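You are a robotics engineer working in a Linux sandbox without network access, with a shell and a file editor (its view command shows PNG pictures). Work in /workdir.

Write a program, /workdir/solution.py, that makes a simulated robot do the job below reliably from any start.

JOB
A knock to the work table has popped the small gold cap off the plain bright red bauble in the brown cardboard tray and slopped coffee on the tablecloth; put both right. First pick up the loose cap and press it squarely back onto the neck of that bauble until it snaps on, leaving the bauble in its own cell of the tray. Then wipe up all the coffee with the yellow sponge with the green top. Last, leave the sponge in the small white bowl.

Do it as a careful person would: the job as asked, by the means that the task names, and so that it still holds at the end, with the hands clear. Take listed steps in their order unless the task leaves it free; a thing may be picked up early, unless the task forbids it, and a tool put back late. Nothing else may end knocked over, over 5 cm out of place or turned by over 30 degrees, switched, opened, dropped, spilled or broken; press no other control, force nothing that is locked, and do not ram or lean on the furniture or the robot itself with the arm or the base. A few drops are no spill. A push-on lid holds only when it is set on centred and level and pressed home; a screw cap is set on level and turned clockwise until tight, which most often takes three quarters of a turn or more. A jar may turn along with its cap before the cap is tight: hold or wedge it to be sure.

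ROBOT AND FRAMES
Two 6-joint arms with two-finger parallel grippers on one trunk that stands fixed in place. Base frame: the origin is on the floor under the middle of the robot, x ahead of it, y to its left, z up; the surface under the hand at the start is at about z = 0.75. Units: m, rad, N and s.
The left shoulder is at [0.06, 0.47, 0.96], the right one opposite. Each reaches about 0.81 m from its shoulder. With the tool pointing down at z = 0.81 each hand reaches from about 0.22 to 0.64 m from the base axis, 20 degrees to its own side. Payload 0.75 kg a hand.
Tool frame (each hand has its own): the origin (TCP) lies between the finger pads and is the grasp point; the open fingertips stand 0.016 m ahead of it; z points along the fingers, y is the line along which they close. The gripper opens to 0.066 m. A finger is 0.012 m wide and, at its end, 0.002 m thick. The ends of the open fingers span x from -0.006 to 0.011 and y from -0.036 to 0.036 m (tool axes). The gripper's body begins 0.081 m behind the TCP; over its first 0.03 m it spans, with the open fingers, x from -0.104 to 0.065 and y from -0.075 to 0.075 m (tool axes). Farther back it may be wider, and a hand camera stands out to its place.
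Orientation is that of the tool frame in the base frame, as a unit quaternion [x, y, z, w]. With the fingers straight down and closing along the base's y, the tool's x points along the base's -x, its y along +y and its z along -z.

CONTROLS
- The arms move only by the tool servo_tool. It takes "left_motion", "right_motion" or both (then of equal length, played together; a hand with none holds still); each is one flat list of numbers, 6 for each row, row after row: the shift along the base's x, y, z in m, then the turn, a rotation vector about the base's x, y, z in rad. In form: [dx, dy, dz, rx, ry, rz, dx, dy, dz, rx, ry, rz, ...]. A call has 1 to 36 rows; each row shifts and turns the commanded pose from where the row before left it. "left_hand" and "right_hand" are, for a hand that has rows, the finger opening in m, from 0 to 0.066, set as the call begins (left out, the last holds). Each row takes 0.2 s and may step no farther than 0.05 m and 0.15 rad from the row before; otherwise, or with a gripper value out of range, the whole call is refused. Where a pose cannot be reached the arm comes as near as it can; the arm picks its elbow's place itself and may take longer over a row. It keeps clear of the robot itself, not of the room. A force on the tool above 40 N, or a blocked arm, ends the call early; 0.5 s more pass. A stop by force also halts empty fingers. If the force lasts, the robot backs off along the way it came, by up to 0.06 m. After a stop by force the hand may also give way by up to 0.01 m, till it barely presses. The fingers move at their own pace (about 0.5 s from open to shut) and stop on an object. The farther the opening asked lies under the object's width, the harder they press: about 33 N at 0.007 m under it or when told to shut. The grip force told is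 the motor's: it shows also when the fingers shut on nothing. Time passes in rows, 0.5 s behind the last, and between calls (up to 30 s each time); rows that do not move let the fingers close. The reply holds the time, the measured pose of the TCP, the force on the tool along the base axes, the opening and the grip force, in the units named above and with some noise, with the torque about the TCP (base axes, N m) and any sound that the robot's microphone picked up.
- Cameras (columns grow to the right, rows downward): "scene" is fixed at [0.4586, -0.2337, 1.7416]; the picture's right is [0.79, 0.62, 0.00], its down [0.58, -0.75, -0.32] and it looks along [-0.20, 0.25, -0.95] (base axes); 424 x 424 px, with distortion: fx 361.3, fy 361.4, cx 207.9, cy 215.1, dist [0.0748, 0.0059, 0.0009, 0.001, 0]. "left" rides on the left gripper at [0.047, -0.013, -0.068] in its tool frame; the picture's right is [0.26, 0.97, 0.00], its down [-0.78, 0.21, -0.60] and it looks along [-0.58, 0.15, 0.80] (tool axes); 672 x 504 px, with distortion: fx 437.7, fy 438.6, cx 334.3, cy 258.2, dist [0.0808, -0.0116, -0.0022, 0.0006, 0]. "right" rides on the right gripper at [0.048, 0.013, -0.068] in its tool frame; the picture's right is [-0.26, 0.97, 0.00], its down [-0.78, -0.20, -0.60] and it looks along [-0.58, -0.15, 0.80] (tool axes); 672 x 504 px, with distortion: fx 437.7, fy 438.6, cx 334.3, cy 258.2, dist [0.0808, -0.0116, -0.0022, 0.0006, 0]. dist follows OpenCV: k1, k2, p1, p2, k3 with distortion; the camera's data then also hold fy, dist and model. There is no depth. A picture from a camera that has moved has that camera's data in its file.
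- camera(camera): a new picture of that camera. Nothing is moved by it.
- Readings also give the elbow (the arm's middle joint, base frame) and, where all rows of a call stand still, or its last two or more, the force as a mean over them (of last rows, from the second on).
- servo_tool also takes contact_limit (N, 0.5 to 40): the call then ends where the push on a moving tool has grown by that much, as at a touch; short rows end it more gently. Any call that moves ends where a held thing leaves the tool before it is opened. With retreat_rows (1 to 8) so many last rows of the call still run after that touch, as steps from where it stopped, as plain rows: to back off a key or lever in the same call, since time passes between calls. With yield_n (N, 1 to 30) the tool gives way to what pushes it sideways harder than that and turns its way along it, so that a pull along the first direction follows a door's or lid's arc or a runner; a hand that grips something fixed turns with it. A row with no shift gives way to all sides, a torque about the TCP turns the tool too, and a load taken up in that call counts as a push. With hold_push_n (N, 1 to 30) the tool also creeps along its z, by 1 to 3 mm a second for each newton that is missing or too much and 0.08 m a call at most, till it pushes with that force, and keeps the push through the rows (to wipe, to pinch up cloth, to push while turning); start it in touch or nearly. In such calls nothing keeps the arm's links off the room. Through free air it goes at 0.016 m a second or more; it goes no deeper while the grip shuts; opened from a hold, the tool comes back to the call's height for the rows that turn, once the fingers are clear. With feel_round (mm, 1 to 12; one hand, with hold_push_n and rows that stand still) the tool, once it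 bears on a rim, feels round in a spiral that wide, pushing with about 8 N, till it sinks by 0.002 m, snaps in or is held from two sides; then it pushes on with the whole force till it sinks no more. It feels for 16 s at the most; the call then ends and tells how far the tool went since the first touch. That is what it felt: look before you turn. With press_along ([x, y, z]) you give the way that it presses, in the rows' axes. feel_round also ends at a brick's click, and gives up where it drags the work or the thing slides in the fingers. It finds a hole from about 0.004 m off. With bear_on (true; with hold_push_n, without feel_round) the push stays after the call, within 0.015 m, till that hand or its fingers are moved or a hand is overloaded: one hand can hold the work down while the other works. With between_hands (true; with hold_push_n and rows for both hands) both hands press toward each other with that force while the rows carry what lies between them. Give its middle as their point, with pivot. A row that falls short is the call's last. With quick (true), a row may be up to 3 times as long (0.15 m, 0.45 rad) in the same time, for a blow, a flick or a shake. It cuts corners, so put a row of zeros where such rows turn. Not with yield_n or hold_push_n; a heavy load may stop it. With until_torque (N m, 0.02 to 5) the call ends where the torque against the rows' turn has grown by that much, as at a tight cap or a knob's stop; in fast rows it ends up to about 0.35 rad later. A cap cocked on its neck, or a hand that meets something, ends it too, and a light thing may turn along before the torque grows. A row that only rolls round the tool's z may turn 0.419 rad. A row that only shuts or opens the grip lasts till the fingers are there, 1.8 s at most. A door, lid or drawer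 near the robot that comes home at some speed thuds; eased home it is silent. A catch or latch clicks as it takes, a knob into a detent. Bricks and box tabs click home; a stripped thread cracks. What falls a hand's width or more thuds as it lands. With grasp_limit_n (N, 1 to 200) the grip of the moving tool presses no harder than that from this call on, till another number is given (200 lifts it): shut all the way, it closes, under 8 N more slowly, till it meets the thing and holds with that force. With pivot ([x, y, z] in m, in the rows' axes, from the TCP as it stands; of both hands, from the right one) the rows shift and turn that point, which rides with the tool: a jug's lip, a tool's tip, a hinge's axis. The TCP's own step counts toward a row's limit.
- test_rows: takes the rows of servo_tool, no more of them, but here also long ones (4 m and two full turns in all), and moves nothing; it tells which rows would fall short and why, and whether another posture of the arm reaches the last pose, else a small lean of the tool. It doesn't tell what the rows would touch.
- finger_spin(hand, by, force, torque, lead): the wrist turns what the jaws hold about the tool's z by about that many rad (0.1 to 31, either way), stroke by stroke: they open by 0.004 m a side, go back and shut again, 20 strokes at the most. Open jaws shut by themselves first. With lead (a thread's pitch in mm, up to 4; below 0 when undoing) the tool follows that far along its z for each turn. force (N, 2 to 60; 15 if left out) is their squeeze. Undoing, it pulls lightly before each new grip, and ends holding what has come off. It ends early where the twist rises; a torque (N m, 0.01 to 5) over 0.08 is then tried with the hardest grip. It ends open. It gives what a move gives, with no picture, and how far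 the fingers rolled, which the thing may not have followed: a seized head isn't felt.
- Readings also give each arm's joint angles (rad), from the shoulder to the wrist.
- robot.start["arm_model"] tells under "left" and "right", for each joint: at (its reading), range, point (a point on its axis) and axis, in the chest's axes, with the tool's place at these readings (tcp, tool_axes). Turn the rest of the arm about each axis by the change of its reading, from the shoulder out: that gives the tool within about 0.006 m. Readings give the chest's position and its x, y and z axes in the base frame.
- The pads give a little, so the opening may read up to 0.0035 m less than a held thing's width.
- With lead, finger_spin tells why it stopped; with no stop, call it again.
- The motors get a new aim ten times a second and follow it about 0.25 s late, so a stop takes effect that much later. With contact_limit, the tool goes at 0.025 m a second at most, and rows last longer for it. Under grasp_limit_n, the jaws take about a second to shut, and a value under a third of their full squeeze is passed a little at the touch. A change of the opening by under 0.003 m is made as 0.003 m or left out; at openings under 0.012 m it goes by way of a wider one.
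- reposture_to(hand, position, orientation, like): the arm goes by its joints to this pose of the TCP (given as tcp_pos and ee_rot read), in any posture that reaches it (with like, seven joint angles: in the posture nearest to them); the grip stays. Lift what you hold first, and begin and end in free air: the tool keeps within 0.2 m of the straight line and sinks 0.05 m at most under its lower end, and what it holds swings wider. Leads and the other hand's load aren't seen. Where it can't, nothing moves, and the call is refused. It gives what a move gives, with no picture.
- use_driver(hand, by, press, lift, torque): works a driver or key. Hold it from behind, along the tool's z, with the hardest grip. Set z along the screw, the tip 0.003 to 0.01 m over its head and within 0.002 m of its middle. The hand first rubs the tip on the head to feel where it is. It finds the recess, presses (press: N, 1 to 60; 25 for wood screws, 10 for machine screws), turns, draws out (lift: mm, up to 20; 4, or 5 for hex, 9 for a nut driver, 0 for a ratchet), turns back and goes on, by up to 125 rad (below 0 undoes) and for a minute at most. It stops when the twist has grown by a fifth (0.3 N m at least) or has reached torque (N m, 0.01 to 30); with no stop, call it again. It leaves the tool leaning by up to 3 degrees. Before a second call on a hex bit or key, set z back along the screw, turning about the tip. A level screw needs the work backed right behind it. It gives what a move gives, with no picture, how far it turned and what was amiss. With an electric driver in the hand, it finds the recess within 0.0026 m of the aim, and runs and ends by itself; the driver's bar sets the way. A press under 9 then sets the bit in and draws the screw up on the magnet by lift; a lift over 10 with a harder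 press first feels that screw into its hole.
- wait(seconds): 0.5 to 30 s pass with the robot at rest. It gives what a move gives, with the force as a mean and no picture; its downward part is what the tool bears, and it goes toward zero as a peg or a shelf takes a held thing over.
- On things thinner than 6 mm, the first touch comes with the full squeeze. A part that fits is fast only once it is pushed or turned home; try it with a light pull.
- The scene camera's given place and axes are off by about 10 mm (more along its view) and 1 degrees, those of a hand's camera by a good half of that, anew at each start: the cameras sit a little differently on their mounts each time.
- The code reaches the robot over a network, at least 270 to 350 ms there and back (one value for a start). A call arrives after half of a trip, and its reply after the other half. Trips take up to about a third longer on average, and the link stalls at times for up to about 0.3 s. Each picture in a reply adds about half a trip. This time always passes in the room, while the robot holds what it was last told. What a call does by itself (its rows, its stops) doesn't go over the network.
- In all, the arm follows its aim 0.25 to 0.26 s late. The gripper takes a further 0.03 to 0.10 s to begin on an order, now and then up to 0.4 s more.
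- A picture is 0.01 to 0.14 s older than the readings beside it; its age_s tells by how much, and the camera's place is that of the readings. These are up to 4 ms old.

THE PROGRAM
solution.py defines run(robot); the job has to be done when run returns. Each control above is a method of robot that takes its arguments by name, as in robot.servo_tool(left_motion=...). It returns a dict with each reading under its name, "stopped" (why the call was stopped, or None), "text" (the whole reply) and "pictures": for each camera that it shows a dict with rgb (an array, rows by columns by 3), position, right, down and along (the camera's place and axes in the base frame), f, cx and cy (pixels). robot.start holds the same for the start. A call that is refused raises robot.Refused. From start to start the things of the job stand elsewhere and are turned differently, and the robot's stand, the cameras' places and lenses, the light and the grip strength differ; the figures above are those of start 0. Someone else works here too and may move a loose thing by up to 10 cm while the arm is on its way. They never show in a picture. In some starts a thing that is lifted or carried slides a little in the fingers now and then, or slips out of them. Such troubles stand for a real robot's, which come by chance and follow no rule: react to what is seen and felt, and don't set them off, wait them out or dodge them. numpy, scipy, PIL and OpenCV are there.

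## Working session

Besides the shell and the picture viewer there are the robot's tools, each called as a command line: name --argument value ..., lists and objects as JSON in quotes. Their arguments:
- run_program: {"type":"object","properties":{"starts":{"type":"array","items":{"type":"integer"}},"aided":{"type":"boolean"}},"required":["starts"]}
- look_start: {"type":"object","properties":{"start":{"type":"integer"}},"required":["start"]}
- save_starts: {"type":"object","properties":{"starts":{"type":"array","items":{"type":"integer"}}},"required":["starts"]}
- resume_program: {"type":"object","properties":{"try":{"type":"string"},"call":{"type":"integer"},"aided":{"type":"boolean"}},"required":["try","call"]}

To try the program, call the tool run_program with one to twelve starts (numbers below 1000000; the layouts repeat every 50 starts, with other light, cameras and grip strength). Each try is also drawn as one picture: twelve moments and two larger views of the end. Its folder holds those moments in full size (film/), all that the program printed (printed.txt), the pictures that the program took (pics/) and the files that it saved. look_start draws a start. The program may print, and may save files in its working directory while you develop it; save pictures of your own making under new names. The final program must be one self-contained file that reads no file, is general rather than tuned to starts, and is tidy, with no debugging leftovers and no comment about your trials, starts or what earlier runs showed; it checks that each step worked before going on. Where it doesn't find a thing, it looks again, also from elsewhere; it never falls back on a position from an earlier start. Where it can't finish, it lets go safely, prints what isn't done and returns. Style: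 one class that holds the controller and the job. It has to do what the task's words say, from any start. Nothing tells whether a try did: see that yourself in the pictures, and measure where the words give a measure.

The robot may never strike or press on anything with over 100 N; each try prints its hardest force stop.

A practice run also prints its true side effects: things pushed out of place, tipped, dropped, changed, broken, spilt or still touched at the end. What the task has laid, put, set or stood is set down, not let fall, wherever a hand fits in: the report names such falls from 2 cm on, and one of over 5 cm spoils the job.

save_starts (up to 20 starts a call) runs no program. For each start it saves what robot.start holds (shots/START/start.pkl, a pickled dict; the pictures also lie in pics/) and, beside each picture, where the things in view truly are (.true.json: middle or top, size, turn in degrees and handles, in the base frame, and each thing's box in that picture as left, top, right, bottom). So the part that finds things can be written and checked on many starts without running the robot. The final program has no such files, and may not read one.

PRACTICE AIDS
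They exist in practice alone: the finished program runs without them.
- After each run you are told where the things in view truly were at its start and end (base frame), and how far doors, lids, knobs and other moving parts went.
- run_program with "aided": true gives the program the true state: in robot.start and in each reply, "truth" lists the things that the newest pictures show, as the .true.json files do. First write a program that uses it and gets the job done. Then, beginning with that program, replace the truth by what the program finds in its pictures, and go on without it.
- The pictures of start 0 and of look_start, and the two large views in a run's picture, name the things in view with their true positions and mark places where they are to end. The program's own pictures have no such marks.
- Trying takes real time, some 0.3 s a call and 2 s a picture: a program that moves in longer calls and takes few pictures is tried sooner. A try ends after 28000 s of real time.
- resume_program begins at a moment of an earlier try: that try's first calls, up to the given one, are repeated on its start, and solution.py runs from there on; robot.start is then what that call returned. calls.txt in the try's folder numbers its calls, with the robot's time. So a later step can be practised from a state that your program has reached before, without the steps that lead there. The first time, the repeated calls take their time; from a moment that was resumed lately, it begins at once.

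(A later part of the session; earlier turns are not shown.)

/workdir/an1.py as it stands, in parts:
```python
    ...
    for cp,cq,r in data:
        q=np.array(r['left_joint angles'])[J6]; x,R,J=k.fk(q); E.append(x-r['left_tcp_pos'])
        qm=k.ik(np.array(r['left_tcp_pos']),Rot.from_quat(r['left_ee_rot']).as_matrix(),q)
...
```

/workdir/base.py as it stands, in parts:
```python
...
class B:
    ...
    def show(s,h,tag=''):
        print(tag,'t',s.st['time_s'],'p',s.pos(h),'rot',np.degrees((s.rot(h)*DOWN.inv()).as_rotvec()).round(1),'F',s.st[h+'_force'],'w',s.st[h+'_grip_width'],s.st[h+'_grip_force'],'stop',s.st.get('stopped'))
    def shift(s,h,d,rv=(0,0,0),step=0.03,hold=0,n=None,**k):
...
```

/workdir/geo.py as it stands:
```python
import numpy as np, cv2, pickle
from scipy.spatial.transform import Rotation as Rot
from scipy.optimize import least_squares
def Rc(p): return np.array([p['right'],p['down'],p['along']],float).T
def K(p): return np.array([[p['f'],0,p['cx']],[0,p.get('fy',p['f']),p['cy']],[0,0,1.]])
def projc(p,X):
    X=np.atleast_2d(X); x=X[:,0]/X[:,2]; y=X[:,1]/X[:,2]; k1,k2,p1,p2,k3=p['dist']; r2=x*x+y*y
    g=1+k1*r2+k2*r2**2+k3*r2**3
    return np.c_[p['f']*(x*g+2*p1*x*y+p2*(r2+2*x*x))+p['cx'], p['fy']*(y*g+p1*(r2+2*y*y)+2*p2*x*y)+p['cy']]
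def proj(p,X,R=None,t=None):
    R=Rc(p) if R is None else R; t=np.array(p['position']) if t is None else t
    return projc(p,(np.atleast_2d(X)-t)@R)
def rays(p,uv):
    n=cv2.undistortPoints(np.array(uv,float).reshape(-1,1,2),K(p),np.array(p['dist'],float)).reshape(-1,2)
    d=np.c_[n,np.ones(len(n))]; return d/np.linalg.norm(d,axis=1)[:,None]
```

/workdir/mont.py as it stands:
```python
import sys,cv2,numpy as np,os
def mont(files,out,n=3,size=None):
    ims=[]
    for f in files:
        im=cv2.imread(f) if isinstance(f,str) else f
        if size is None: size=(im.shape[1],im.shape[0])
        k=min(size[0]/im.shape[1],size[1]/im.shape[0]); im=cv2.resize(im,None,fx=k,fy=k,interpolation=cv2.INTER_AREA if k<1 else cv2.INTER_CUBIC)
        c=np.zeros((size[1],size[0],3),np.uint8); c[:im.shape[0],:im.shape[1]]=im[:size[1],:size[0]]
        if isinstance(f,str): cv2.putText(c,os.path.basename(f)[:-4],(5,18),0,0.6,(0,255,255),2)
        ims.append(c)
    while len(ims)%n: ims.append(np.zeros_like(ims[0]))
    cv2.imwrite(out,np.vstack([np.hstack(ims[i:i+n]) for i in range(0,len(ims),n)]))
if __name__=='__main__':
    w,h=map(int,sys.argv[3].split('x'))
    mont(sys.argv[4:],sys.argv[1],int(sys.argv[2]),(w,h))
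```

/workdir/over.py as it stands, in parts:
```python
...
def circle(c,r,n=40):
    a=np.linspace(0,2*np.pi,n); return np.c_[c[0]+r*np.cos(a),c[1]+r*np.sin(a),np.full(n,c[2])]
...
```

run_program --starts '[0,1,2,4,7,11,12,19]' --aided true

```text
start 0: the program ran to its end; ended at 58 s after 37 calls; force stops 0; side effects: sponge was laid on the spill, not wiped over it; picture: runs/006_start0/film.png
truly, at the start (base frame, m): plain bauble middle [0.424, 0.328, 0.786], turned -90.0 degrees; sponge middle [0.34, -0.234, 0.766]; weighing bowl middle [0.496, -0.226, 0.774], turned 166.0 degrees; bauble cap middle [0.424, 0.184, 0.823], turned -90.0 degrees; bauble cap middle [0.424, 0.256, 0.823], turned -90.0 degrees; bauble cap middle [0.424, 0.112, 0.823], turned -90.0 degrees; bauble cap middle [0.496, 0.184, 0.823], turned -90.0 degrees; plain bauble middle [0.424, 0.184, 0.786], turned -90.0 degrees; bauble cap middle [0.496, 0.256, 0.823], turned -90.0 degrees; plain bauble middle [0.424, 0.256, 0.786], turned -90.0 degrees; plain bauble middle [0.424, 0.112, 0.786], turned -90.0 degrees; bauble cap middle [0.496, 0.328, 0.823], turned -90.0 degrees; plain bauble middle [0.496, 0.184, 0.786], turned -90.0 degrees; plain bauble middle [0.496, 0.256, 0.786], turned -90.0 degrees; bauble tray middle [0.46, 0.22, 0.764], turned -90.0 degrees; kitchen scale tare button middle [0.589, -0.105, 0.769], slid to -0.0 (shut 0.0, open 0.002)
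truly, at the end (base frame, m): plain bauble middle [0.424, 0.328, 0.786], turned -90.0 degrees; sponge middle [0.34, -0.234, 0.766]; weighing bowl middle [0.496, -0.226, 0.774], turned 166.0 degrees; bauble cap middle [0.424, 0.112, 0.823], turned -90.0 degrees; plain bauble middle [0.424, 0.112, 0.786], turned -90.0 degrees; bauble cap middle [0.34, 0.07, 0.759], turned -90.0 degrees; kitchen scale tare button middle [0.589, -0.105, 0.769], slid to -0.0 (shut 0.0, open 0.002); bauble cap middle [0.424, 0.184, 0.823], turned -90.0 degrees; bauble cap middle [0.496, 0.184, 0.823], turned -90.0 degrees; plain bauble middle [0.424, 0.184, 0.786], turned -90.0 degrees; plain bauble middle [0.496, 0.184, 0.786], turned -90.0 degrees; turntable switch middle [0.579, 0.157, 0.767], slid to 0.0 (shut 0.0, open 0.014); kitchen scale middle [0.675, -0.05, 0.759], turned -90.0 degrees; bauble tray middle [0.46, 0.22, 0.764], turned -90.0 degrees; bauble cap middle [0.424, 0.256, 0.823], turned -90.0 degrees; bauble cap middle [0.496, 0.256, 0.823], turned -90.0 degrees
truly, parts that move: kitchen scale tare button slides from 0 (shut) to 2 (open) mm: -0 at the start, -0 to -0 on the way, -0 at the end; heat press switch slides from 0 (shut) to 14 (open) mm: 0 at the start, 0 to 0 on the way, 0 at the end; cash box lid turns from 0 (shut) to 105 (open) degrees: -0 at the start, -0 to -0 on the way, -0 at the end; cash box key turns from 0 (shut) to 90 (open) degrees: 0 at the start, 0 to 0 on the way, 0 at the end; turntable switch slides from 0 (shut) to 14 (open) mm: 0 at the start, 0 to 0 on the way, 0 at the end

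start 1: the program ran to its end; ended at 60 s after 37 calls; force stops 0; side effects: sponge was laid on the spill, not wiped over it; picture: runs/006_start1/film.png
truly, at the start (base frame, m): plain bauble middle [0.324, 0.278, 0.786], turned -90.0 degrees; sponge middle [0.263, -0.196, 0.766]; weighing bowl middle [0.414, -0.275, 0.774], turned -97.0 degrees; bauble cap middle [0.324, 0.134, 0.823], turned -90.0 degrees; bauble cap middle [0.324, 0.062, 0.823], turned -90.0 degrees; bauble cap middle [0.396, 0.134, 0.823], turned -90.0 degrees; bauble cap middle [0.324, 0.206, 0.823], turned -90.0 degrees; bauble cap middle [0.396, 0.206, 0.823], turned -90.0 degrees; plain bauble middle [0.324, 0.134, 0.786], turned -90.0 degrees; plain bauble middle [0.324, 0.062, 0.786], turned -90.0 degrees; plain bauble middle [0.396, 0.134, 0.786], turned -90.0 degrees; plain bauble middle [0.324, 0.206, 0.786], turned -90.0 degrees; plain bauble middle [0.396, 0.206, 0.786], turned -90.0 degrees; bauble cap middle [0.396, 0.278, 0.823], turned -90.0 degrees; bauble tray middle [0.36, 0.17, 0.764], turned -90.0 degrees; turntable switch middle [0.478, 0.107, 0.767], slid to 0.0 (shut 0.0, open 0.014)
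truly, at the end (base frame, m): plain bauble middle [0.324, 0.278, 0.786], turned -90.0 degrees; sponge middle [0.263, -0.196, 0.766]; weighing bowl middle [0.414, -0.275, 0.774], turned -97.0 degrees; bauble cap middle [0.324, 0.062, 0.823], turned -90.0 degrees; plain bauble middle [0.324, 0.062, 0.786], turned -90.0 degrees; bauble cap middle [0.24, 0.02, 0.759], turned -90.0 degrees; kitchen scale tare button middle [0.489, -0.155, 0.769], slid to -0.0 (shut 0.0, open 0.002); bauble cap middle [0.324, 0.134, 0.823], turned -90.0 degrees; bauble cap middle [0.396, 0.134, 0.823], turned -90.0 degrees; plain bauble middle [0.324, 0.134, 0.786], turned -90.0 degrees; plain bauble middle [0.396, 0.134, 0.786], turned -90.0 degrees; turntable switch middle [0.478, 0.107, 0.767], slid to 0.0 (shut 0.0, open 0.014); kitchen scale middle [0.575, -0.1, 0.759], turned -90.0 degrees; bauble tray middle [0.36, 0.17, 0.764], turned -90.0 degrees; bauble cap middle [0.324, 0.206, 0.823], turned -90.0 degrees; bauble cap middle [0.396, 0.206, 0.823], turned -90.0 degrees
truly, parts that move: turntable switch slides from 0 (shut) to 14 (open) mm: 0 at the start, 0 to 0 on the way, 0 at the end; engraver switch slides from 0 (shut) to 14 (open) mm: 0 at the start, 0 to 0 on the way, 0 at the end; heat press lid turns from 0 (shut) to 65 (open) degrees: 65 at the start, 65 to 65 on the way, 65 at the end; cash box key turns from 0 (shut) to 90 (open) degrees: 0 at the start, 0 to 0 on the way, 0 at the end; kitchen scale tare button slides from 0 (shut) to 2 (open) mm: -0 at the start, -0 to -0 on the way, -0 at the end

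start 2: the program ran to its end; ended at 60 s after 37 calls; force stops 0; side effects: sponge was laid on the spill, not wiped over it; picture: runs/006_start2/film.png
truly, at the start (base frame, m): plain bauble middle [0.424, 0.228, 0.786], turned -90.0 degrees; sponge middle [0.343, -0.307, 0.766]; weighing bowl middle [0.51, -0.3, 0.774], turned -90.0 degrees; bauble cap middle [0.424, 0.084, 0.823], turned -90.0 degrees; bauble cap middle [0.424, 0.156, 0.823], turned -90.0 degrees; bauble cap middle [0.424, 0.012, 0.823], turned -90.0 degrees; plain bauble middle [0.424, 0.084, 0.786], turned -90.0 degrees; plain bauble middle [0.424, 0.156, 0.786], turned -90.0 degrees; bauble cap middle [0.496, 0.084, 0.823], turned -90.0 degrees; bauble cap middle [0.496, 0.156, 0.823], turned -90.0 degrees; plain bauble middle [0.424, 0.012, 0.786], turned -90.0 degrees; bauble cap middle [0.496, 0.228, 0.823], turned -90.0 degrees; plain bauble middle [0.496, 0.084, 0.786], turned -90.0 degrees; plain bauble middle [0.496, 0.156, 0.786], turned -90.0 degrees; bauble tray middle [0.46, 0.12, 0.764], turned -90.0 degrees; bauble cap middle [0.34, -0.03, 0.759], turned -90.0 degrees
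truly, at the end (base frame, m): plain bauble middle [0.424, 0.228, 0.786], turned -90.0 degrees; sponge middle [0.343, -0.307, 0.766]; weighing bowl middle [0.51, -0.3, 0.774], turned -90.0 degrees; bauble cap middle [0.424, 0.012, 0.823], turned -90.0 degrees; plain bauble middle [0.424, 0.012, 0.786], turned -90.0 degrees; bauble cap middle [0.34, -0.03, 0.759], turned -90.0 degrees; kitchen scale tare button middle [0.589, -0.205, 0.769], slid to -0.0 (shut 0.0, open 0.002); bauble cap middle [0.424, 0.084, 0.823], turned -90.0 degrees; bauble cap middle [0.496, 0.084, 0.823], turned -90.0 degrees; plain bauble middle [0.424, 0.084, 0.786], turned -90.0 degrees; plain bauble middle [0.496, 0.084, 0.786], turned -90.0 degrees; turntable switch middle [0.579, 0.057, 0.767], slid to 0.0 (shut 0.0, open 0.014); kitchen scale middle [0.675, -0.15, 0.759], turned -90.0 degrees; bauble tray middle [0.46, 0.12, 0.764], turned -90.0 degrees; bauble cap middle [0.424, 0.156, 0.823], turned -90.0 degrees; transfer sheet middle [0.62, -0.33, 0.751], its own corners [[0.575, -0.285, 0.75], [0.575, -0.375, 0.75], [0.665, -0.375, 0.75], [0.665, -0.285, 0.75]], 100% lying open
truly, parts that move: heat press switch slides from 0 (shut) to 14 (open) mm: 0 at the start, 0 to 0 on the way, 0 at the end; engraver switch slides from 0 (shut) to 14 (open) mm: 0 at the start, 0 to 0 on the way, 0 at the end; cash box key turns from 0 (shut) to 90 (open) degrees: 0 at the start, 0 to 0 on the way, 0 at the end; turntable switch slides from 0 (shut) to 14 (open) mm: 0 at the start, 0 to 0 on the way, 0 at the end; kitchen scale tare button slides from 0 (shut) to 2 (open) mm: -0 at the start, -0 to -0 on the way, -0 at the end

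start 4: the program ran to its end; ended at 61 s after 37 calls; force stops 0; side effects: sponge was laid on the spill, not wiped over it; picture: runs/006_start4/film.png
truly, at the start (base frame, m): plain bauble middle [0.374, 0.278, 0.786], turned -90.0 degrees; sponge middle [0.301, -0.216, 0.766]; weighing bowl middle [0.412, -0.337, 0.774], turned -7.0 degrees; bauble cap middle [0.374, 0.134, 0.823], turned -90.0 degrees; bauble cap middle [0.374, 0.062, 0.823], turned -90.0 degrees; bauble cap middle [0.374, 0.206, 0.823], turned -90.0 degrees; bauble cap middle [0.446, 0.134, 0.823], turned -90.0 degrees; plain bauble middle [0.374, 0.134, 0.786], turned -90.0 degrees; plain bauble middle [0.374, 0.062, 0.786], turned -90.0 degrees; bauble cap middle [0.446, 0.206, 0.823], turned -90.0 degrees; plain bauble middle [0.374, 0.206, 0.786], turned -90.0 degrees; bauble cap middle [0.29, 0.02, 0.759], turned -90.0 degrees; plain bauble middle [0.446, 0.134, 0.786], turned -90.0 degrees; plain bauble middle [0.446, 0.206, 0.786], turned -90.0 degrees; bauble cap middle [0.446, 0.278, 0.823], turned -90.0 degrees; bauble tray middle [0.41, 0.17, 0.764], turned -90.0 degrees
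truly, at the end (base frame, m): plain bauble middle [0.374, 0.278, 0.786], turned -90.0 degrees; sponge middle [0.301, -0.216, 0.766]; weighing bowl middle [0.412, -0.337, 0.774], turned -7.0 degrees; bauble cap middle [0.374, 0.062, 0.823], turned -90.0 degrees; plain bauble middle [0.374, 0.062, 0.786], turned -90.0 degrees; bauble cap middle [0.29, 0.02, 0.759], turned -90.0 degrees; kitchen scale tare button middle [0.539, -0.155, 0.769], slid to -0.0 (shut 0.0, open 0.002); bauble cap middle [0.374, 0.134, 0.823], turned -90.0 degrees; bauble cap middle [0.446, 0.134, 0.823], turned -90.0 degrees; plain bauble middle [0.374, 0.134, 0.786], turned -90.0 degrees; plain bauble middle [0.446, 0.134, 0.786], turned -90.0 degrees; turntable switch middle [0.528, 0.107, 0.767], slid to 0.0 (shut 0.0, open 0.014); kitchen scale middle [0.625, -0.1, 0.759], turned -90.0 degrees; bauble tray middle [0.41, 0.17, 0.764], turned -90.0 degrees; bauble cap middle [0.374, 0.206, 0.823], turned -90.0 degrees; bauble cap middle [0.446, 0.206, 0.823], turned -90.0 degrees
truly, parts that move: cash box key turns from 0 (shut) to 90 (open) degrees: 0 at the start, 0 to 0 on the way, 0 at the end; engraver switch slides from 0 (shut) to 14 (open) mm: 0 at the start, 0 to 0 on the way, 0 at the end; heat press switch slides from 0 (shut) to 14 (open) mm: 0 at the start, 0 to 0 on the way, 0 at the end; cash box lid turns from 0 (shut) to 105 (open) degrees: -0 at the start, -0 to -0 on the way, -0 at the end; turntable switch slides from 0 (shut) to 14 (open) mm: 0 at the start, 0 to 0 on the way, 0 at the end; kitchen scale tare button slides from 0 (shut) to 2 (open) mm: -0 at the start, -0 to -0 on the way, -0 at the end

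start 7: the program ran to its end; ended at 60 s after 37 calls; force stops 0; side effects: sponge was laid on the spill, not wiped over it; picture: runs/006_start7/film.png
truly, at the start (base frame, m): plain bauble middle [0.374, 0.278, 0.786], turned -90.0 degrees; sponge middle [0.289, -0.24, 0.766]; weighing bowl middle [0.442, -0.296, 0.774], turned -100.0 degrees; bauble cap middle [0.374, 0.062, 0.823], turned -90.0 degrees; bauble cap middle [0.29, 0.02, 0.759], turned -90.0 degrees; plain bauble middle [0.374, 0.062, 0.786], turned -90.0 degrees; bauble cap middle [0.374, 0.134, 0.823], turned -90.0 degrees; bauble cap middle [0.374, 0.206, 0.823], turned -90.0 degrees; kitchen scale tare button middle [0.539, -0.155, 0.769], slid to -0.0 (shut 0.0, open 0.002); bauble cap middle [0.446, 0.134, 0.823], turned -90.0 degrees; plain bauble middle [0.374, 0.134, 0.786], turned -90.0 degrees; bauble cap middle [0.446, 0.206, 0.823], turned -90.0 degrees; plain bauble middle [0.374, 0.206, 0.786], turned -90.0 degrees; plain bauble middle [0.446, 0.134, 0.786], turned -90.0 degrees; bauble tray middle [0.41, 0.17, 0.764], turned -90.0 degrees; plain bauble middle [0.446, 0.206, 0.786], turned -90.0 degrees
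truly, at the end (base frame, m): plain bauble middle [0.374, 0.278, 0.786], turned -90.0 degrees; sponge middle [0.289, -0.24, 0.766]; weighing bowl middle [0.442, -0.296, 0.774], turned -100.0 degrees; bauble cap middle [0.374, 0.062, 0.823], turned -90.0 degrees; plain bauble middle [0.374, 0.062, 0.786], turned -90.0 degrees; bauble cap middle [0.29, 0.02, 0.759], turned -90.0 degrees; kitchen scale tare button middle [0.539, -0.155, 0.769], slid to -0.0 (shut 0.0, open 0.002); bauble cap middle [0.374, 0.134, 0.823], turned -90.0 degrees; bauble cap middle [0.446, 0.134, 0.823], turned -90.0 degrees; plain bauble middle [0.374, 0.134, 0.786], turned -90.0 degrees; plain bauble middle [0.446, 0.134, 0.786], turned -90.0 degrees; turntable switch middle [0.528, 0.107, 0.767], slid to 0.0 (shut 0.0, open 0.014); kitchen scale middle [0.625, -0.1, 0.759], turned -90.0 degrees; bauble tray middle [0.41, 0.17, 0.764], turned -90.0 degrees; bauble cap middle [0.374, 0.206, 0.823], turned -90.0 degrees; transfer sheet middle [0.57, -0.28, 0.751], its own corners [[0.525, -0.235, 0.75], [0.525, -0.325, 0.75], [0.615, -0.325, 0.75], [0.615, -0.235, 0.75]], 100% lying open
truly, parts that move: kitchen scale tare button slides from 0 (shut) to 2 (open) mm: -0 at the start, -0 to -0 on the way, -0 at the end; heat press switch slides from 0 (shut) to 14 (open) mm: 0 at the start, 0 to 0 on the way, 0 at the end; engraver switch slides from 0 (shut) to 14 (open) mm: 0 at the start, 0 to 0 on the way, 0 at the end; cash box key turns from 0 (shut) to 90 (open) degrees: 0 at the start, 0 to 0 on the way, 0 at the end; turntable switch slides from 0 (shut) to 14 (open) mm: 0 at the start, 0 to 0 on the way, 0 at the end

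start 11: the program ran to its end; ended at 61 s after 37 calls; force stops 0; side effects: sponge was laid on the spill, not wiped over it; picture: runs/006_start11/film.png
truly, at the start (base frame, m): plain bauble middle [0.374, 0.228, 0.786], turned -90.0 degrees; sponge middle [0.299, -0.252, 0.766]; weighing bowl middle [0.442, -0.356, 0.774], turned -81.0 degrees; bauble cap middle [0.374, 0.084, 0.823], turned -90.0 degrees; bauble cap middle [0.374, 0.012, 0.823], turned -90.0 degrees; bauble cap middle [0.374, 0.156, 0.823], turned -90.0 degrees; bauble cap middle [0.446, 0.084, 0.823], turned -90.0 degrees; plain bauble middle [0.374, 0.084, 0.786], turned -90.0 degrees; bauble cap middle [0.446, 0.156, 0.823], turned -90.0 degrees; plain bauble middle [0.374, 0.012, 0.786], turned -90.0 degrees; plain bauble middle [0.374, 0.156, 0.786], turned -90.0 degrees; plain bauble middle [0.446, 0.084, 0.786], turned -90.0 degrees; plain bauble middle [0.446, 0.156, 0.786], turned -90.0 degrees; bauble tray middle [0.41, 0.12, 0.764], turned -90.0 degrees; bauble cap middle [0.446, 0.228, 0.823], turned -90.0 degrees; bauble cap middle [0.29, -0.03, 0.759], turned -90.0 degrees
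truly, at the end (base frame, m): plain bauble middle [0.374, 0.228, 0.786], turned -90.0 degrees; sponge middle [0.299, -0.252, 0.766]; weighing bowl middle [0.442, -0.356, 0.774], turned -81.0 degrees; bauble cap middle [0.374, 0.012, 0.823], turned -90.0 degrees; plain bauble middle [0.374, 0.012, 0.786], turned -90.0 degrees; bauble cap middle [0.29, -0.03, 0.759], turned -90.0 degrees; kitchen scale tare button middle [0.539, -0.205, 0.769], slid to -0.0 (shut 0.0, open 0.002); bauble cap middle [0.374, 0.084, 0.823], turned -90.0 degrees; bauble cap middle [0.446, 0.084, 0.823], turned -90.0 degrees; plain bauble middle [0.374, 0.084, 0.786], turned -90.0 degrees; plain bauble middle [0.446, 0.084, 0.786], turned -90.0 degrees; kitchen scale middle [0.625, -0.15, 0.759], turned -90.0 degrees; turntable switch middle [0.529, 0.057, 0.767], slid to 0.0 (shut 0.0, open 0.014); transfer sheet middle [0.57, -0.33, 0.751], its own corners [[0.525, -0.285, 0.75], [0.525, -0.375, 0.75], [0.615, -0.375, 0.75], [0.615, -0.285, 0.75]], 100% lying open; bauble tray middle [0.41, 0.12, 0.764], turned -90.0 degrees; bauble cap middle [0.374, 0.156, 0.823], turned -90.0 degrees
truly, parts that move: heat press switch slides from 0 (shut) to 14 (open) mm: 0 at the start, 0 to 0 on the way, 0 at the end; engraver switch slides from 0 (shut) to 14 (open) mm: 0 at the start, 0 to 0 on the way, 0 at the end; cash box lid turns from 0 (shut) to 105 (open) degrees: -0 at the start, -0 to -0 on the way, -0 at the end; turntable switch slides from 0 (shut) to 14 (open) mm: 0 at the start, 0 to 0 on the way, 0 at the end; kitchen scale tare button slides from 0 (shut) to 2 (open) mm: -0 at the start, -0 to -0 on the way, -0 at the end

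start 12: the program ran to its end; ended at 59 s after 37 calls; force stops 0; side effects: sponge was laid on the spill, not wiped over it; picture: runs/006_start12/film.png
truly, at the start (base frame, m): plain bauble middle [0.374, 0.328, 0.786], turned -90.0 degrees; sponge middle [0.274, -0.134, 0.766]; weighing bowl middle [0.448, -0.259, 0.774], turned -6.0 degrees; bauble cap middle [0.374, 0.112, 0.823], turned -90.0 degrees; bauble cap middle [0.374, 0.256, 0.823], turned -90.0 degrees; bauble cap middle [0.29, 0.07, 0.759], turned -90.0 degrees; bauble cap middle [0.374, 0.184, 0.823], turned -90.0 degrees; plain bauble middle [0.374, 0.112, 0.786], turned -90.0 degrees; bauble cap middle [0.446, 0.256, 0.823], turned -90.0 degrees; bauble cap middle [0.446, 0.184, 0.823], turned -90.0 degrees; kitchen scale tare button middle [0.539, -0.105, 0.769], slid to -0.0 (shut 0.0, open 0.002); bauble cap middle [0.446, 0.328, 0.823], turned -90.0 degrees; plain bauble middle [0.374, 0.256, 0.786], turned -90.0 degrees; plain bauble middle [0.374, 0.184, 0.786], turned -90.0 degrees; plain bauble middle [0.446, 0.256, 0.786], turned -90.0 degrees; plain bauble middle [0.446, 0.184, 0.786], turned -90.0 degrees
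truly, at the end (base frame, m): plain bauble middle [0.374, 0.328, 0.786], turned -90.0 degrees; sponge middle [0.274, -0.134, 0.766]; weighing bowl middle [0.448, -0.259, 0.774], turned -6.0 degrees; bauble cap middle [0.374, 0.112, 0.823], turned -90.0 degrees; plain bauble middle [0.374, 0.112, 0.786], turned -90.0 degrees; bauble cap middle [0.29, 0.07, 0.759], turned -90.0 degrees; kitchen scale tare button middle [0.539, -0.105, 0.769], slid to -0.0 (shut 0.0, open 0.002); bauble cap middle [0.374, 0.184, 0.823], turned -90.0 degrees; bauble cap middle [0.446, 0.184, 0.823], turned -90.0 degrees; plain bauble middle [0.374, 0.184, 0.786], turned -90.0 degrees; plain bauble middle [0.446, 0.184, 0.786], turned -90.0 degrees; turntable switch middle [0.529, 0.157, 0.767], slid to 0.0 (shut 0.0, open 0.014); kitchen scale middle [0.625, -0.05, 0.759], turned -90.0 degrees; bauble tray middle [0.41, 0.22, 0.764], turned -90.0 degrees; bauble cap middle [0.374, 0.256, 0.823], turned -90.0 degrees; bauble cap middle [0.446, 0.256, 0.823], turned -90.0 degrees
truly, parts that move: kitchen scale tare button slides from 0 (shut) to 2 (open) mm: -0 at the start, -0 to -0 on the way, -0 at the end; engraver switch slides from 0 (shut) to 14 (open) mm: 0 at the start, 0 to 0 on the way, 0 at the end; heat press switch slides from 0 (shut) to 14 (open) mm: 0 at the start, 0 to 0 on the way, 0 at the end; cash box key turns from 0 (shut) to 90 (open) degrees: 0 at the start, 0 to 0 on the way, 0 at the end; turntable switch slides from 0 (shut) to 14 (open) mm: 0 at the start, 0 to 0 on the way, 0 at the end

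start 19: the program ran to its end; ended at 58 s after 37 calls; force stops 0; side effects: sponge was laid on the spill, not wiped over it; picture: runs/006_start19/film.png
truly, at the start (base frame, m): plain bauble middle [0.324, 0.278, 0.786], turned -90.0 degrees; sponge middle [0.253, -0.242, 0.766]; weighing bowl middle [0.394, -0.295, 0.774], turned 24.0 degrees; bauble cap middle [0.324, 0.062, 0.823], turned -90.0 degrees; bauble cap middle [0.324, 0.134, 0.823], turned -90.0 degrees; bauble cap middle [0.324, 0.206, 0.823], turned -90.0 degrees; bauble cap middle [0.396, 0.134, 0.823], turned -90.0 degrees; plain bauble middle [0.324, 0.062, 0.786], turned -90.0 degrees; plain bauble middle [0.324, 0.134, 0.786], turned -90.0 degrees; bauble cap middle [0.396, 0.206, 0.823], turned -90.0 degrees; plain bauble middle [0.324, 0.206, 0.786], turned -90.0 degrees; plain bauble middle [0.396, 0.134, 0.786], turned -90.0 degrees; kitchen scale tare button middle [0.489, -0.155, 0.769], slid to -0.0 (shut 0.0, open 0.002); bauble cap middle [0.24, 0.02, 0.759], turned -90.0 degrees; plain bauble middle [0.396, 0.206, 0.786], turned -90.0 degrees; bauble tray middle [0.36, 0.17, 0.764], turned -90.0 degrees
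truly, at the end (base frame, m): plain bauble middle [0.324, 0.278, 0.786], turned -90.0 degrees; sponge middle [0.253, -0.242, 0.766]; weighing bowl middle [0.394, -0.295, 0.774], turned 24.0 degrees; bauble cap middle [0.324, 0.062, 0.823], turned -90.0 degrees; plain bauble middle [0.324, 0.062, 0.786], turned -90.0 degrees; bauble cap middle [0.24, 0.02, 0.759], turned -90.0 degrees; kitchen scale tare button middle [0.489, -0.155, 0.769], slid to -0.0 (shut 0.0, open 0.002); bauble cap middle [0.324, 0.134, 0.823], turned -90.0 degrees; bauble cap middle [0.396, 0.134, 0.823], turned -90.0 degrees; plain bauble middle [0.324, 0.134, 0.786], turned -90.0 degrees; plain bauble middle [0.396, 0.134, 0.786], turned -90.0 degrees; turntable switch middle [0.479, 0.107, 0.767], slid to 0.0 (shut 0.0, open 0.014); kitchen scale middle [0.575, -0.1, 0.759], turned -90.0 degrees; bauble tray middle [0.36, 0.17, 0.764], turned -90.0 degrees; bauble cap middle [0.324, 0.206, 0.823], turned -90.0 degrees; bauble cap middle [0.396, 0.206, 0.823], turned -90.0 degrees
truly, parts that move: kitchen scale tare button slides from 0 (shut) to 2 (open) mm: -0 at the start, -0 to -0 on the way, -0 at the end; engraver switch slides from 0 (shut) to 14 (open) mm: 0 at the start, 0 to 0 on the way, 0 at the end; start key slides from 0 (shut) to 2 (open) mm: -0 at the start, -0 to -0 on the way, -0 at the end; cash box lid turns from 0 (shut) to 105 (open) degrees: -0 at the start, -0 to -0 on the way, -0 at the end; heat press switch slides from 0 (shut) to 14 (open) mm: 0 at the start, 0 to 0 on the way, 0 at the end; cash box key turns from 0 (shut) to 90 (open) degrees: 0 at the start, 0 to 0 on the way, 0 at the end; turntable switch slides from 0 (shut) to 14 (open) mm: 0 at the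 start, 0 to 0 on the way, 0 at the end
```

```bash
cd /workdir
python3 - <<'E'
import pickle,numpy as np
from mont import mont
out=pickle.load(open('runs/006_start4/out.pkl','rb'))
ims=[o[2]['rgb'][...,::-1].copy() for o in out[1:]]
mont([ims[i] for i in (0,1,2,3,7,9,10,11,12)],'tmp/a.png',3,(600,450))
E
```

```text
(no output)
```

View /workdir/tmp/a.png

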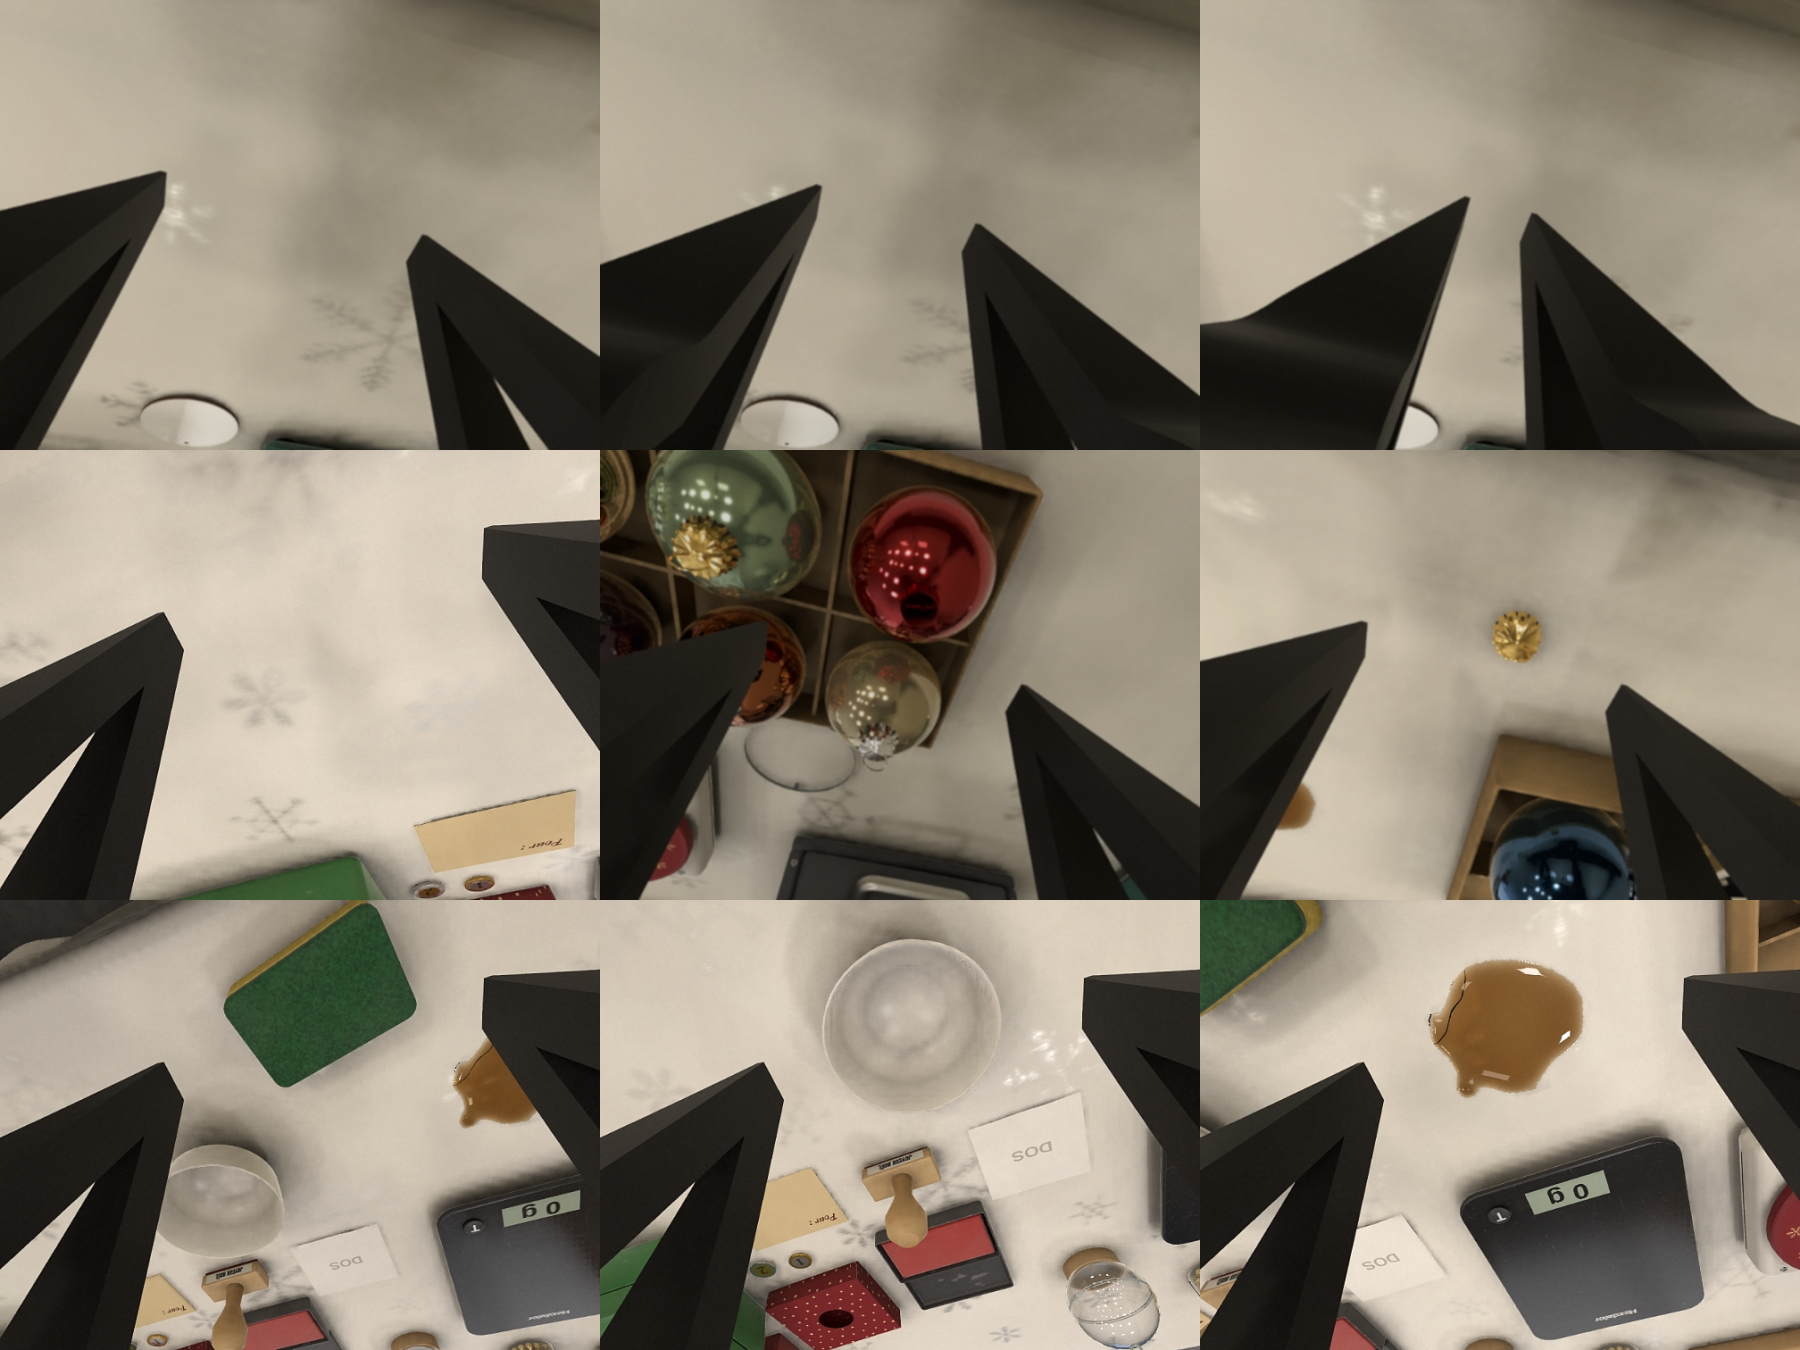

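```bash
cd /workdir; cat > fing1.py <<'E'
import pickle,numpy as np,glob
from geo import *
from scipy.ndimage import map_coordinates, gaussian_filter
from mont import mont
def edgefit(g,a,b,f0,f1,rng=4):
    a=np.array(a,float);b=np.array(b,float); L=np.linalg.norm(b-a); d=(b-a)/L; n=np.array([-d[1],d[0]])
    s=np.arange(f0,min(f1,L-4),3.); o=np.arange(-rng,rng+.01,.25)
    P=a+s[:,None,None]*d+o[None,:,None]*n
    v=map_coordinates(g,[P[...,1],P[...,0]],order=1); gr=np.abs(np.gradient(v,axis=1))
    gr=np.maximum(gr-0.4*gr.max(1,keepdims=True),0); off=(gr*o).sum(1)/gr.sum(1)
    return a+s[:,None]*d+off[:,None]*n
obs=[];ims=[]
for run in sorted(glob.glob('runs/006_*')):
    for tag,h,p,st,tr in pickle.load(open(run+'/out.pkl','rb')):
        if tag!='fing': continue
        w=st[h+'_grip_width']
        g=gaussian_filter(p['rgb'].astype(float).mean(2),0.7); m=(g<70).astype(np.uint8); m[440:]=0
        m=cv2.morphologyEx(m,cv2.MORPH_OPEN,np.ones((2,2),np.uint8))
        cs=sorted(cv2.findContours(m,cv2.RETR_EXTERNAL,cv2.CHAIN_APPROX_NONE)[0],key=cv2.contourArea)[::-1]
        cs=[c for c in cs if c[:,0,1].min()>40][:2]
        cs.sort(key=lambda c:c[:,0,0].mean())
        im=p['rgb'][...,::-1].copy()
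        R=Rot.from_quat(st[h+'_ee_rot']).as_matrix(); t=np.array(st[h+'_tcp_pos'])
        for sg,c in zip((-1,1),cs):
            c=c[:,0].astype(float); 
            ap=cv2.approxPolyDP(c.astype(np.float32),2.5,True)[:,0]
            # top tip corner: extreme in tip direction
            dirv=np.array([-sg*0.6,-1.]) if True else 0
            nom=proj(p,np.array([[-.006,sg*w/2,.016]])@R.T+t)[0]
            cand=[i for i in range(len(ap)) if np.linalg.norm(ap[i]-nom)<110]
            i=max(cand,key=lambda i:ap[i]@dirv)
            st_=-1 if sg<0 else 1
            A=ap[(i-st_)%len(ap)];T=ap[i];B=ap[(i+st_)%len(ap)];C=ap[(i+2*st_)%len(ap)]
            if not 25<np.linalg.norm(B-T)<60: print('skip',run,h,w,sg);continue
            e={'a':edgefit(g,T,A,14,130),'b':edgefit(g,T,B,5,100),'c':edgefit(g,B,C,6,150)}
            for k,col in zip('abc',((0,0,255),(0,255,0),(255,0,0))):
                for u in e[k]: cv2.circle(im,tuple(u.astype(int)),1,col,-1)
                obs.append((run,h,w,sg,k,e[k],{a:b for a,b in p.items() if a!='rgb'},R.T@Rc(p),(p['position']-t)@R))
        ims.append(im)
pickle.dump(obs,open('tmp/fobs.pkl','wb'))
mont(ims[:18],'tmp/a.png',6,(300,225))
print(sorted(set(o[2] for o in obs)))
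for h in('left','right'):
    print(np.mean([o[8] for o in obs if o[1]==h],0),np.std([o[8] for o in obs if o[1]==h],0), Rot.from_matrix([o[7] for o in obs if o[1]==h]).mean().as_matrix())
E
python3 fing1.py
```

```text
skip runs/006_start0 left 0.016 -1
skip runs/006_start0 right 0.016 1
skip runs/006_start1 right 0.0161 1
skip runs/006_start11 left 0.016 -1
skip runs/006_start11 right 0.016 1
skip runs/006_start12 left 0.016 -1
skip runs/006_start12 right 0.016 1
skip runs/006_start19 left 0.0159 -1
skip runs/006_start19 right 0.0159 1
skip runs/006_start2 left 0.04 -1
skip runs/006_start2 left 0.016 -1
skip runs/006_start2 right 0.04 1
skip runs/006_start2 right 0.016 1
skip runs/006_start4 left 0.016 -1
skip runs/006_start4 right 0.0661 1
skip runs/006_start7 left 0.016 -1
skip runs/006_start7 right 0.016 1
[0.0159, 0.016, 0.0161, 0.0399, 0.04, 0.0401, 0.0659, 0.066, 0.0661]
[ 0.04733454 -0.01244083 -0.06798148] [0.00065871 0.0004848  0.0001446 ] [[ 2.55878628e-01 -7.75848473e-01 -5.76702067e-01]
 [ 9.66708789e-01  2.05054055e-01  1.53058655e-01]
 [-4.95226467e-04 -5.96667396e-01  8.02488488e-01]]
[ 0.04788837  0.01261293 -0.06754439] [0.00059032 0.00076738 0.00013941] [[-2.56357163e-01 -7.75822758e-01 -5.76524113e-01]
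 [ 9.66582124e-01 -2.05728457e-01 -1.52953589e-01]
 [ 5.74587545e-05 -5.96468650e-01  8.02636373e-01]]
```

View /workdir/tmp/a.png

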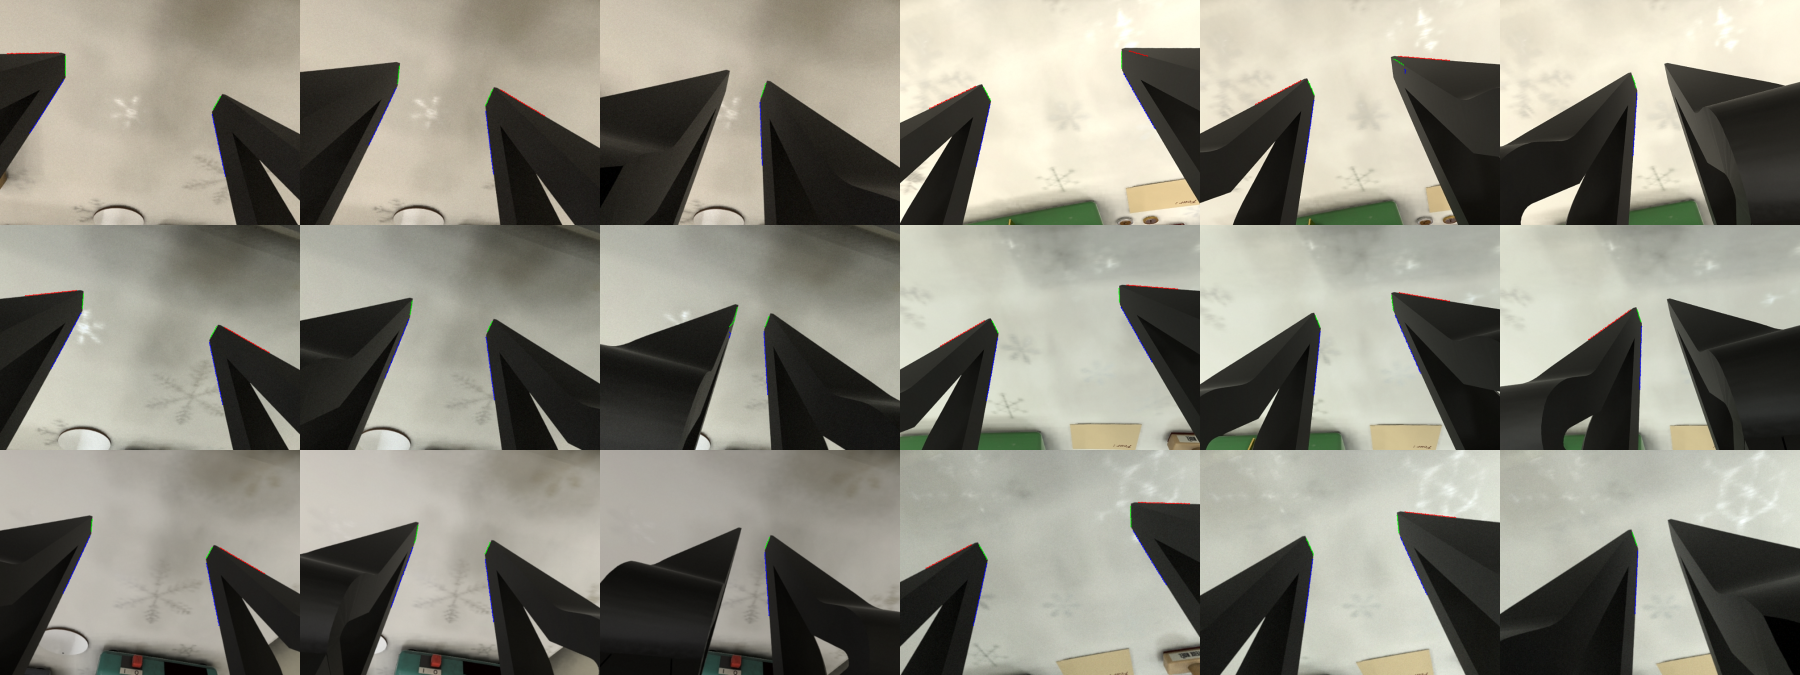

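```bash
cd /workdir; cat > fing2.py <<'E'
import pickle,numpy as np,glob
from geo import *
from scipy.ndimage import map_coordinates, gaussian_filter
np.set_printoptions(linewidth=200,suppress=True,precision=2)
obs=pickle.load(open('tmp/fobs.pkl','rb'))
NOM={}
for h,s in(('left',1),('right',-1)):
    NOM[h]=(Rot.from_matrix(np.array([[.256*s,-.7758,-.5766],[.9667,.2054*s,.153*s],[0,-.5966,.8026]])).as_matrix(),np.array([.0475,-.0126*s,-.0678]))
cams=sorted(set((o[0],o[1]) for o in obs))
def lines(m,sg,w):
    M=np.array([1,sg,1.]); o=np.array([0,sg*w/2,0])
    return {'a':(np.array([m[0],m[1],.016])*M+o,np.array([m[2],m[3],-1])*M),
            'c':(np.array([m[4],m[5],.016])*M+o,np.array([m[6],m[7],-1])*M),
            'b':(np.array([0,m[8],m[9]])*M+o,np.array([1.,0,0]))}
data=[(cams.index((o[0],o[1])),o[1],o[2],o[3],o[4],rays(o[6],o[5])) for o in obs if len(o[5])>2]
def res(x,data,per=False):
    m=x[:10]; r=[]
    RT=[(Rot.from_rotvec(x[10+6*i:13+6*i]).as_matrix()@NOM[c[1]][0],NOM[c[1]][1]+x[13+6*i:16+6*i]) for i,c in enumerate(cams)]
    for ci,h,w,sg,k,d in data:
        R,t=RT[ci]; P,D=lines(m,sg,w)[k]; n=np.cross(P-t,D); n/=np.linalg.norm(n)
        r.append((d@R.T@n)*437)
    if per: return r
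    c=x[10:].reshape(-1,6)
    return np.concatenate(r+[(c[:,:3]/0.01).ravel()*.5,(c[:,3:]/0.005).ravel()*.5,[(m[9]-.016)*1e5]])
x=np.r_[-.006,.002,-.3,.2,.006,0,.2,0,0,.016,np.zeros(6*len(cams))]
d3=[d[:5]+(d[5][[0,len(d[5])//2,-1]],) for d in data]
x=least_squares(res,x,args=(d3,),loss='soft_l1',x_scale='jac',max_nfev=60).x
x=least_squares(res,x,args=(d3,),loss='cauchy',f_scale=.5,x_scale='jac',max_nfev=60).x
print(x[:10]*[1e3,1e3,1,1,1e3,1e3,1,1,1e3,1e3])
r=res(x,data,True)
for i,c in enumerate(cams):
    print(c,np.degrees(x[10+6*i:13+6*i]),x[13+6*i:16+6*i]*1e3,[round(float(np.median(abs(q))),1) for q,d in zip(r,data) if d[0]==i])
print(x[10:].reshape(-1,6).mean(0)*1e3,x[10:].reshape(-1,6).std(0)*1e3)
np.set_printoptions(precision=5);print(repr(x[:10]))
E
time python3 fing2.py
```

```text
[-5804.   19580.07   467.5  -1573.55    -1.33    -0.09    -0.36     0.1     -0.09    16.  ]
('runs/006_start0', 'left') [ 0.45  0.09 -0.15] [-4.9   4.29  9.05] [0.6, 0.1, 0.1, 0.0, 0.1, 0.1, 0.1, 0.2, 0.2, 0.1, 0.2, 0.1]
('runs/006_start0', 'right') [ 0.55  0.09 -0.19] [-3.72 -1.62 -1.83] [2.3, 0.1, 0.2, 9.2, 0.2, 0.1, 1.4, 0.1, 0.1, 1.5, 14.5, 26.2, 0.1, 0.1]
('runs/006_start1', 'left') [-0.05  0.3  -0.36] [ 2.3  -1.35 -0.03] [2.5, 0.1, 0.1, 0.3, 0.0, 0.0, 0.1, 0.0, 0.0, 0.1, 0.2, 0.5, 0.2, 0.1]
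('runs/006_start1', 'right') [-0.25  0.    0.1 ] [ 3.79 -2.62 -6.26] [0.1, 0.0, 0.1, 1.8, 0.1, 0.1, 0.1, 0.2, 3.9, 0.1, 0.1, 2.9, 0.1, 0.1]
('runs/006_start11', 'left') [-0.78 -0.86  0.03] [ 7.53 -4.29 -8.63] [0.1, 0.1, 0.2, 0.1, 0.1, 0.3, 0.2, 0.2, 0.2, 0.1, 0.1]
('runs/006_start11', 'right') [ 0.06 -0.03  0.09] [-4.32 -3.22  7.32] [1.3, 0.0, 0.1, 1.2, 0.1, 0.2, 0.3, 0.2, 2.4, 0.3, 0.2, 0.1, 0.2]
('runs/006_start12', 'left') [-0.42  0.23 -0.15] [ 1.38 -1.49  8.24] [0.1, 0.0, 0.0, 0.2, 11.1, 0.1, 0.1, 0.1, 0.1]
('runs/006_start12', 'right') [-0.34 -0.74 -0.44] [-0.19 -1.98 -4.12] [1.2, 0.1, 0.1, 0.8, 0.1, 0.1, 0.1, 2.7, 0.1, 0.0, 1.7, 0.1, 0.1]
('runs/006_start19', 'left') [-0.43  0.1  -0.28] [-2.82 -1.15  5.81] [1.5, 0.1, 0.1, 1.4, 0.1, 0.2, 0.1, 0.0, 0.1, 0.1, 0.1]
('runs/006_start19', 'right') [ 0.11 -0.3   0.09] [ 1.97  1.53 -1.09] [0.6, 0.1, 0.1, 0.1, 0.1, 0.6, 0.0, 0.1, 4.8, 0.3, 0.1, 2.3, 0.2, 0.2]
('runs/006_start2', 'left') [0.16 0.13 0.66] [-4.26 -1.94 -2.14] [0.2, 0.1, 0.0, 2.7, 0.2, 0.1, 1.7, 0.1, 0.5, 0.0, 0.1]
('runs/006_start2', 'right') [0.09 0.11 0.08] [1.11 0.44 4.29] [0.0, 0.1, 2.6, 0.1, 0.0, 0.1, 0.0, 0.1]
('runs/006_start4', 'left') [ 0.23  0.11 -0.75] [12.27 -2.06  1.17] [5.9, 0.1, 0.0, 0.1, 0.2, 0.2, 0.2, 0.1, 0.1, 0.1, 0.2]
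('runs/006_start4', 'right') [ 0.3  -0.08  0.12] [-8.54 -6.82  6.52] [2.5, 0.1, 0.1, 1.6, 0.1, 0.1, 0.2, 0.2, 0.2, 0.0, 0.1, 2.1, 11.3]
('runs/006_start7', 'left') [ 0.   -0.13 -0.16] [0.28 2.38 8.44] [2.3, 0.1, 0.1, 0.3, 0.1, 0.1, 0.2, 0.1, 0.1, 0.1, 0.1]
('runs/006_start7', 'right') [ 0.21  0.07 -0.18] [1.89 2.75 0.72] [0.6, 0.0, 0.1, 0.1, 0.1, 0.1, 0.1, 12.1, 2.3, 0.0, 0.1]
[-0.14 -1.   -1.62  0.24 -1.07  1.72] [6.02 5.46 5.25 4.95 2.71 5.38]
array([   -5.804  ,    19.58007,   467.50005, -1573.55137,    -0.00133,    -0.00009,    -0.36389,     0.10219,    -0.00009,     0.016  ])
real	1m12.773s
user	1m23.406s
sys	0m0.176s
```

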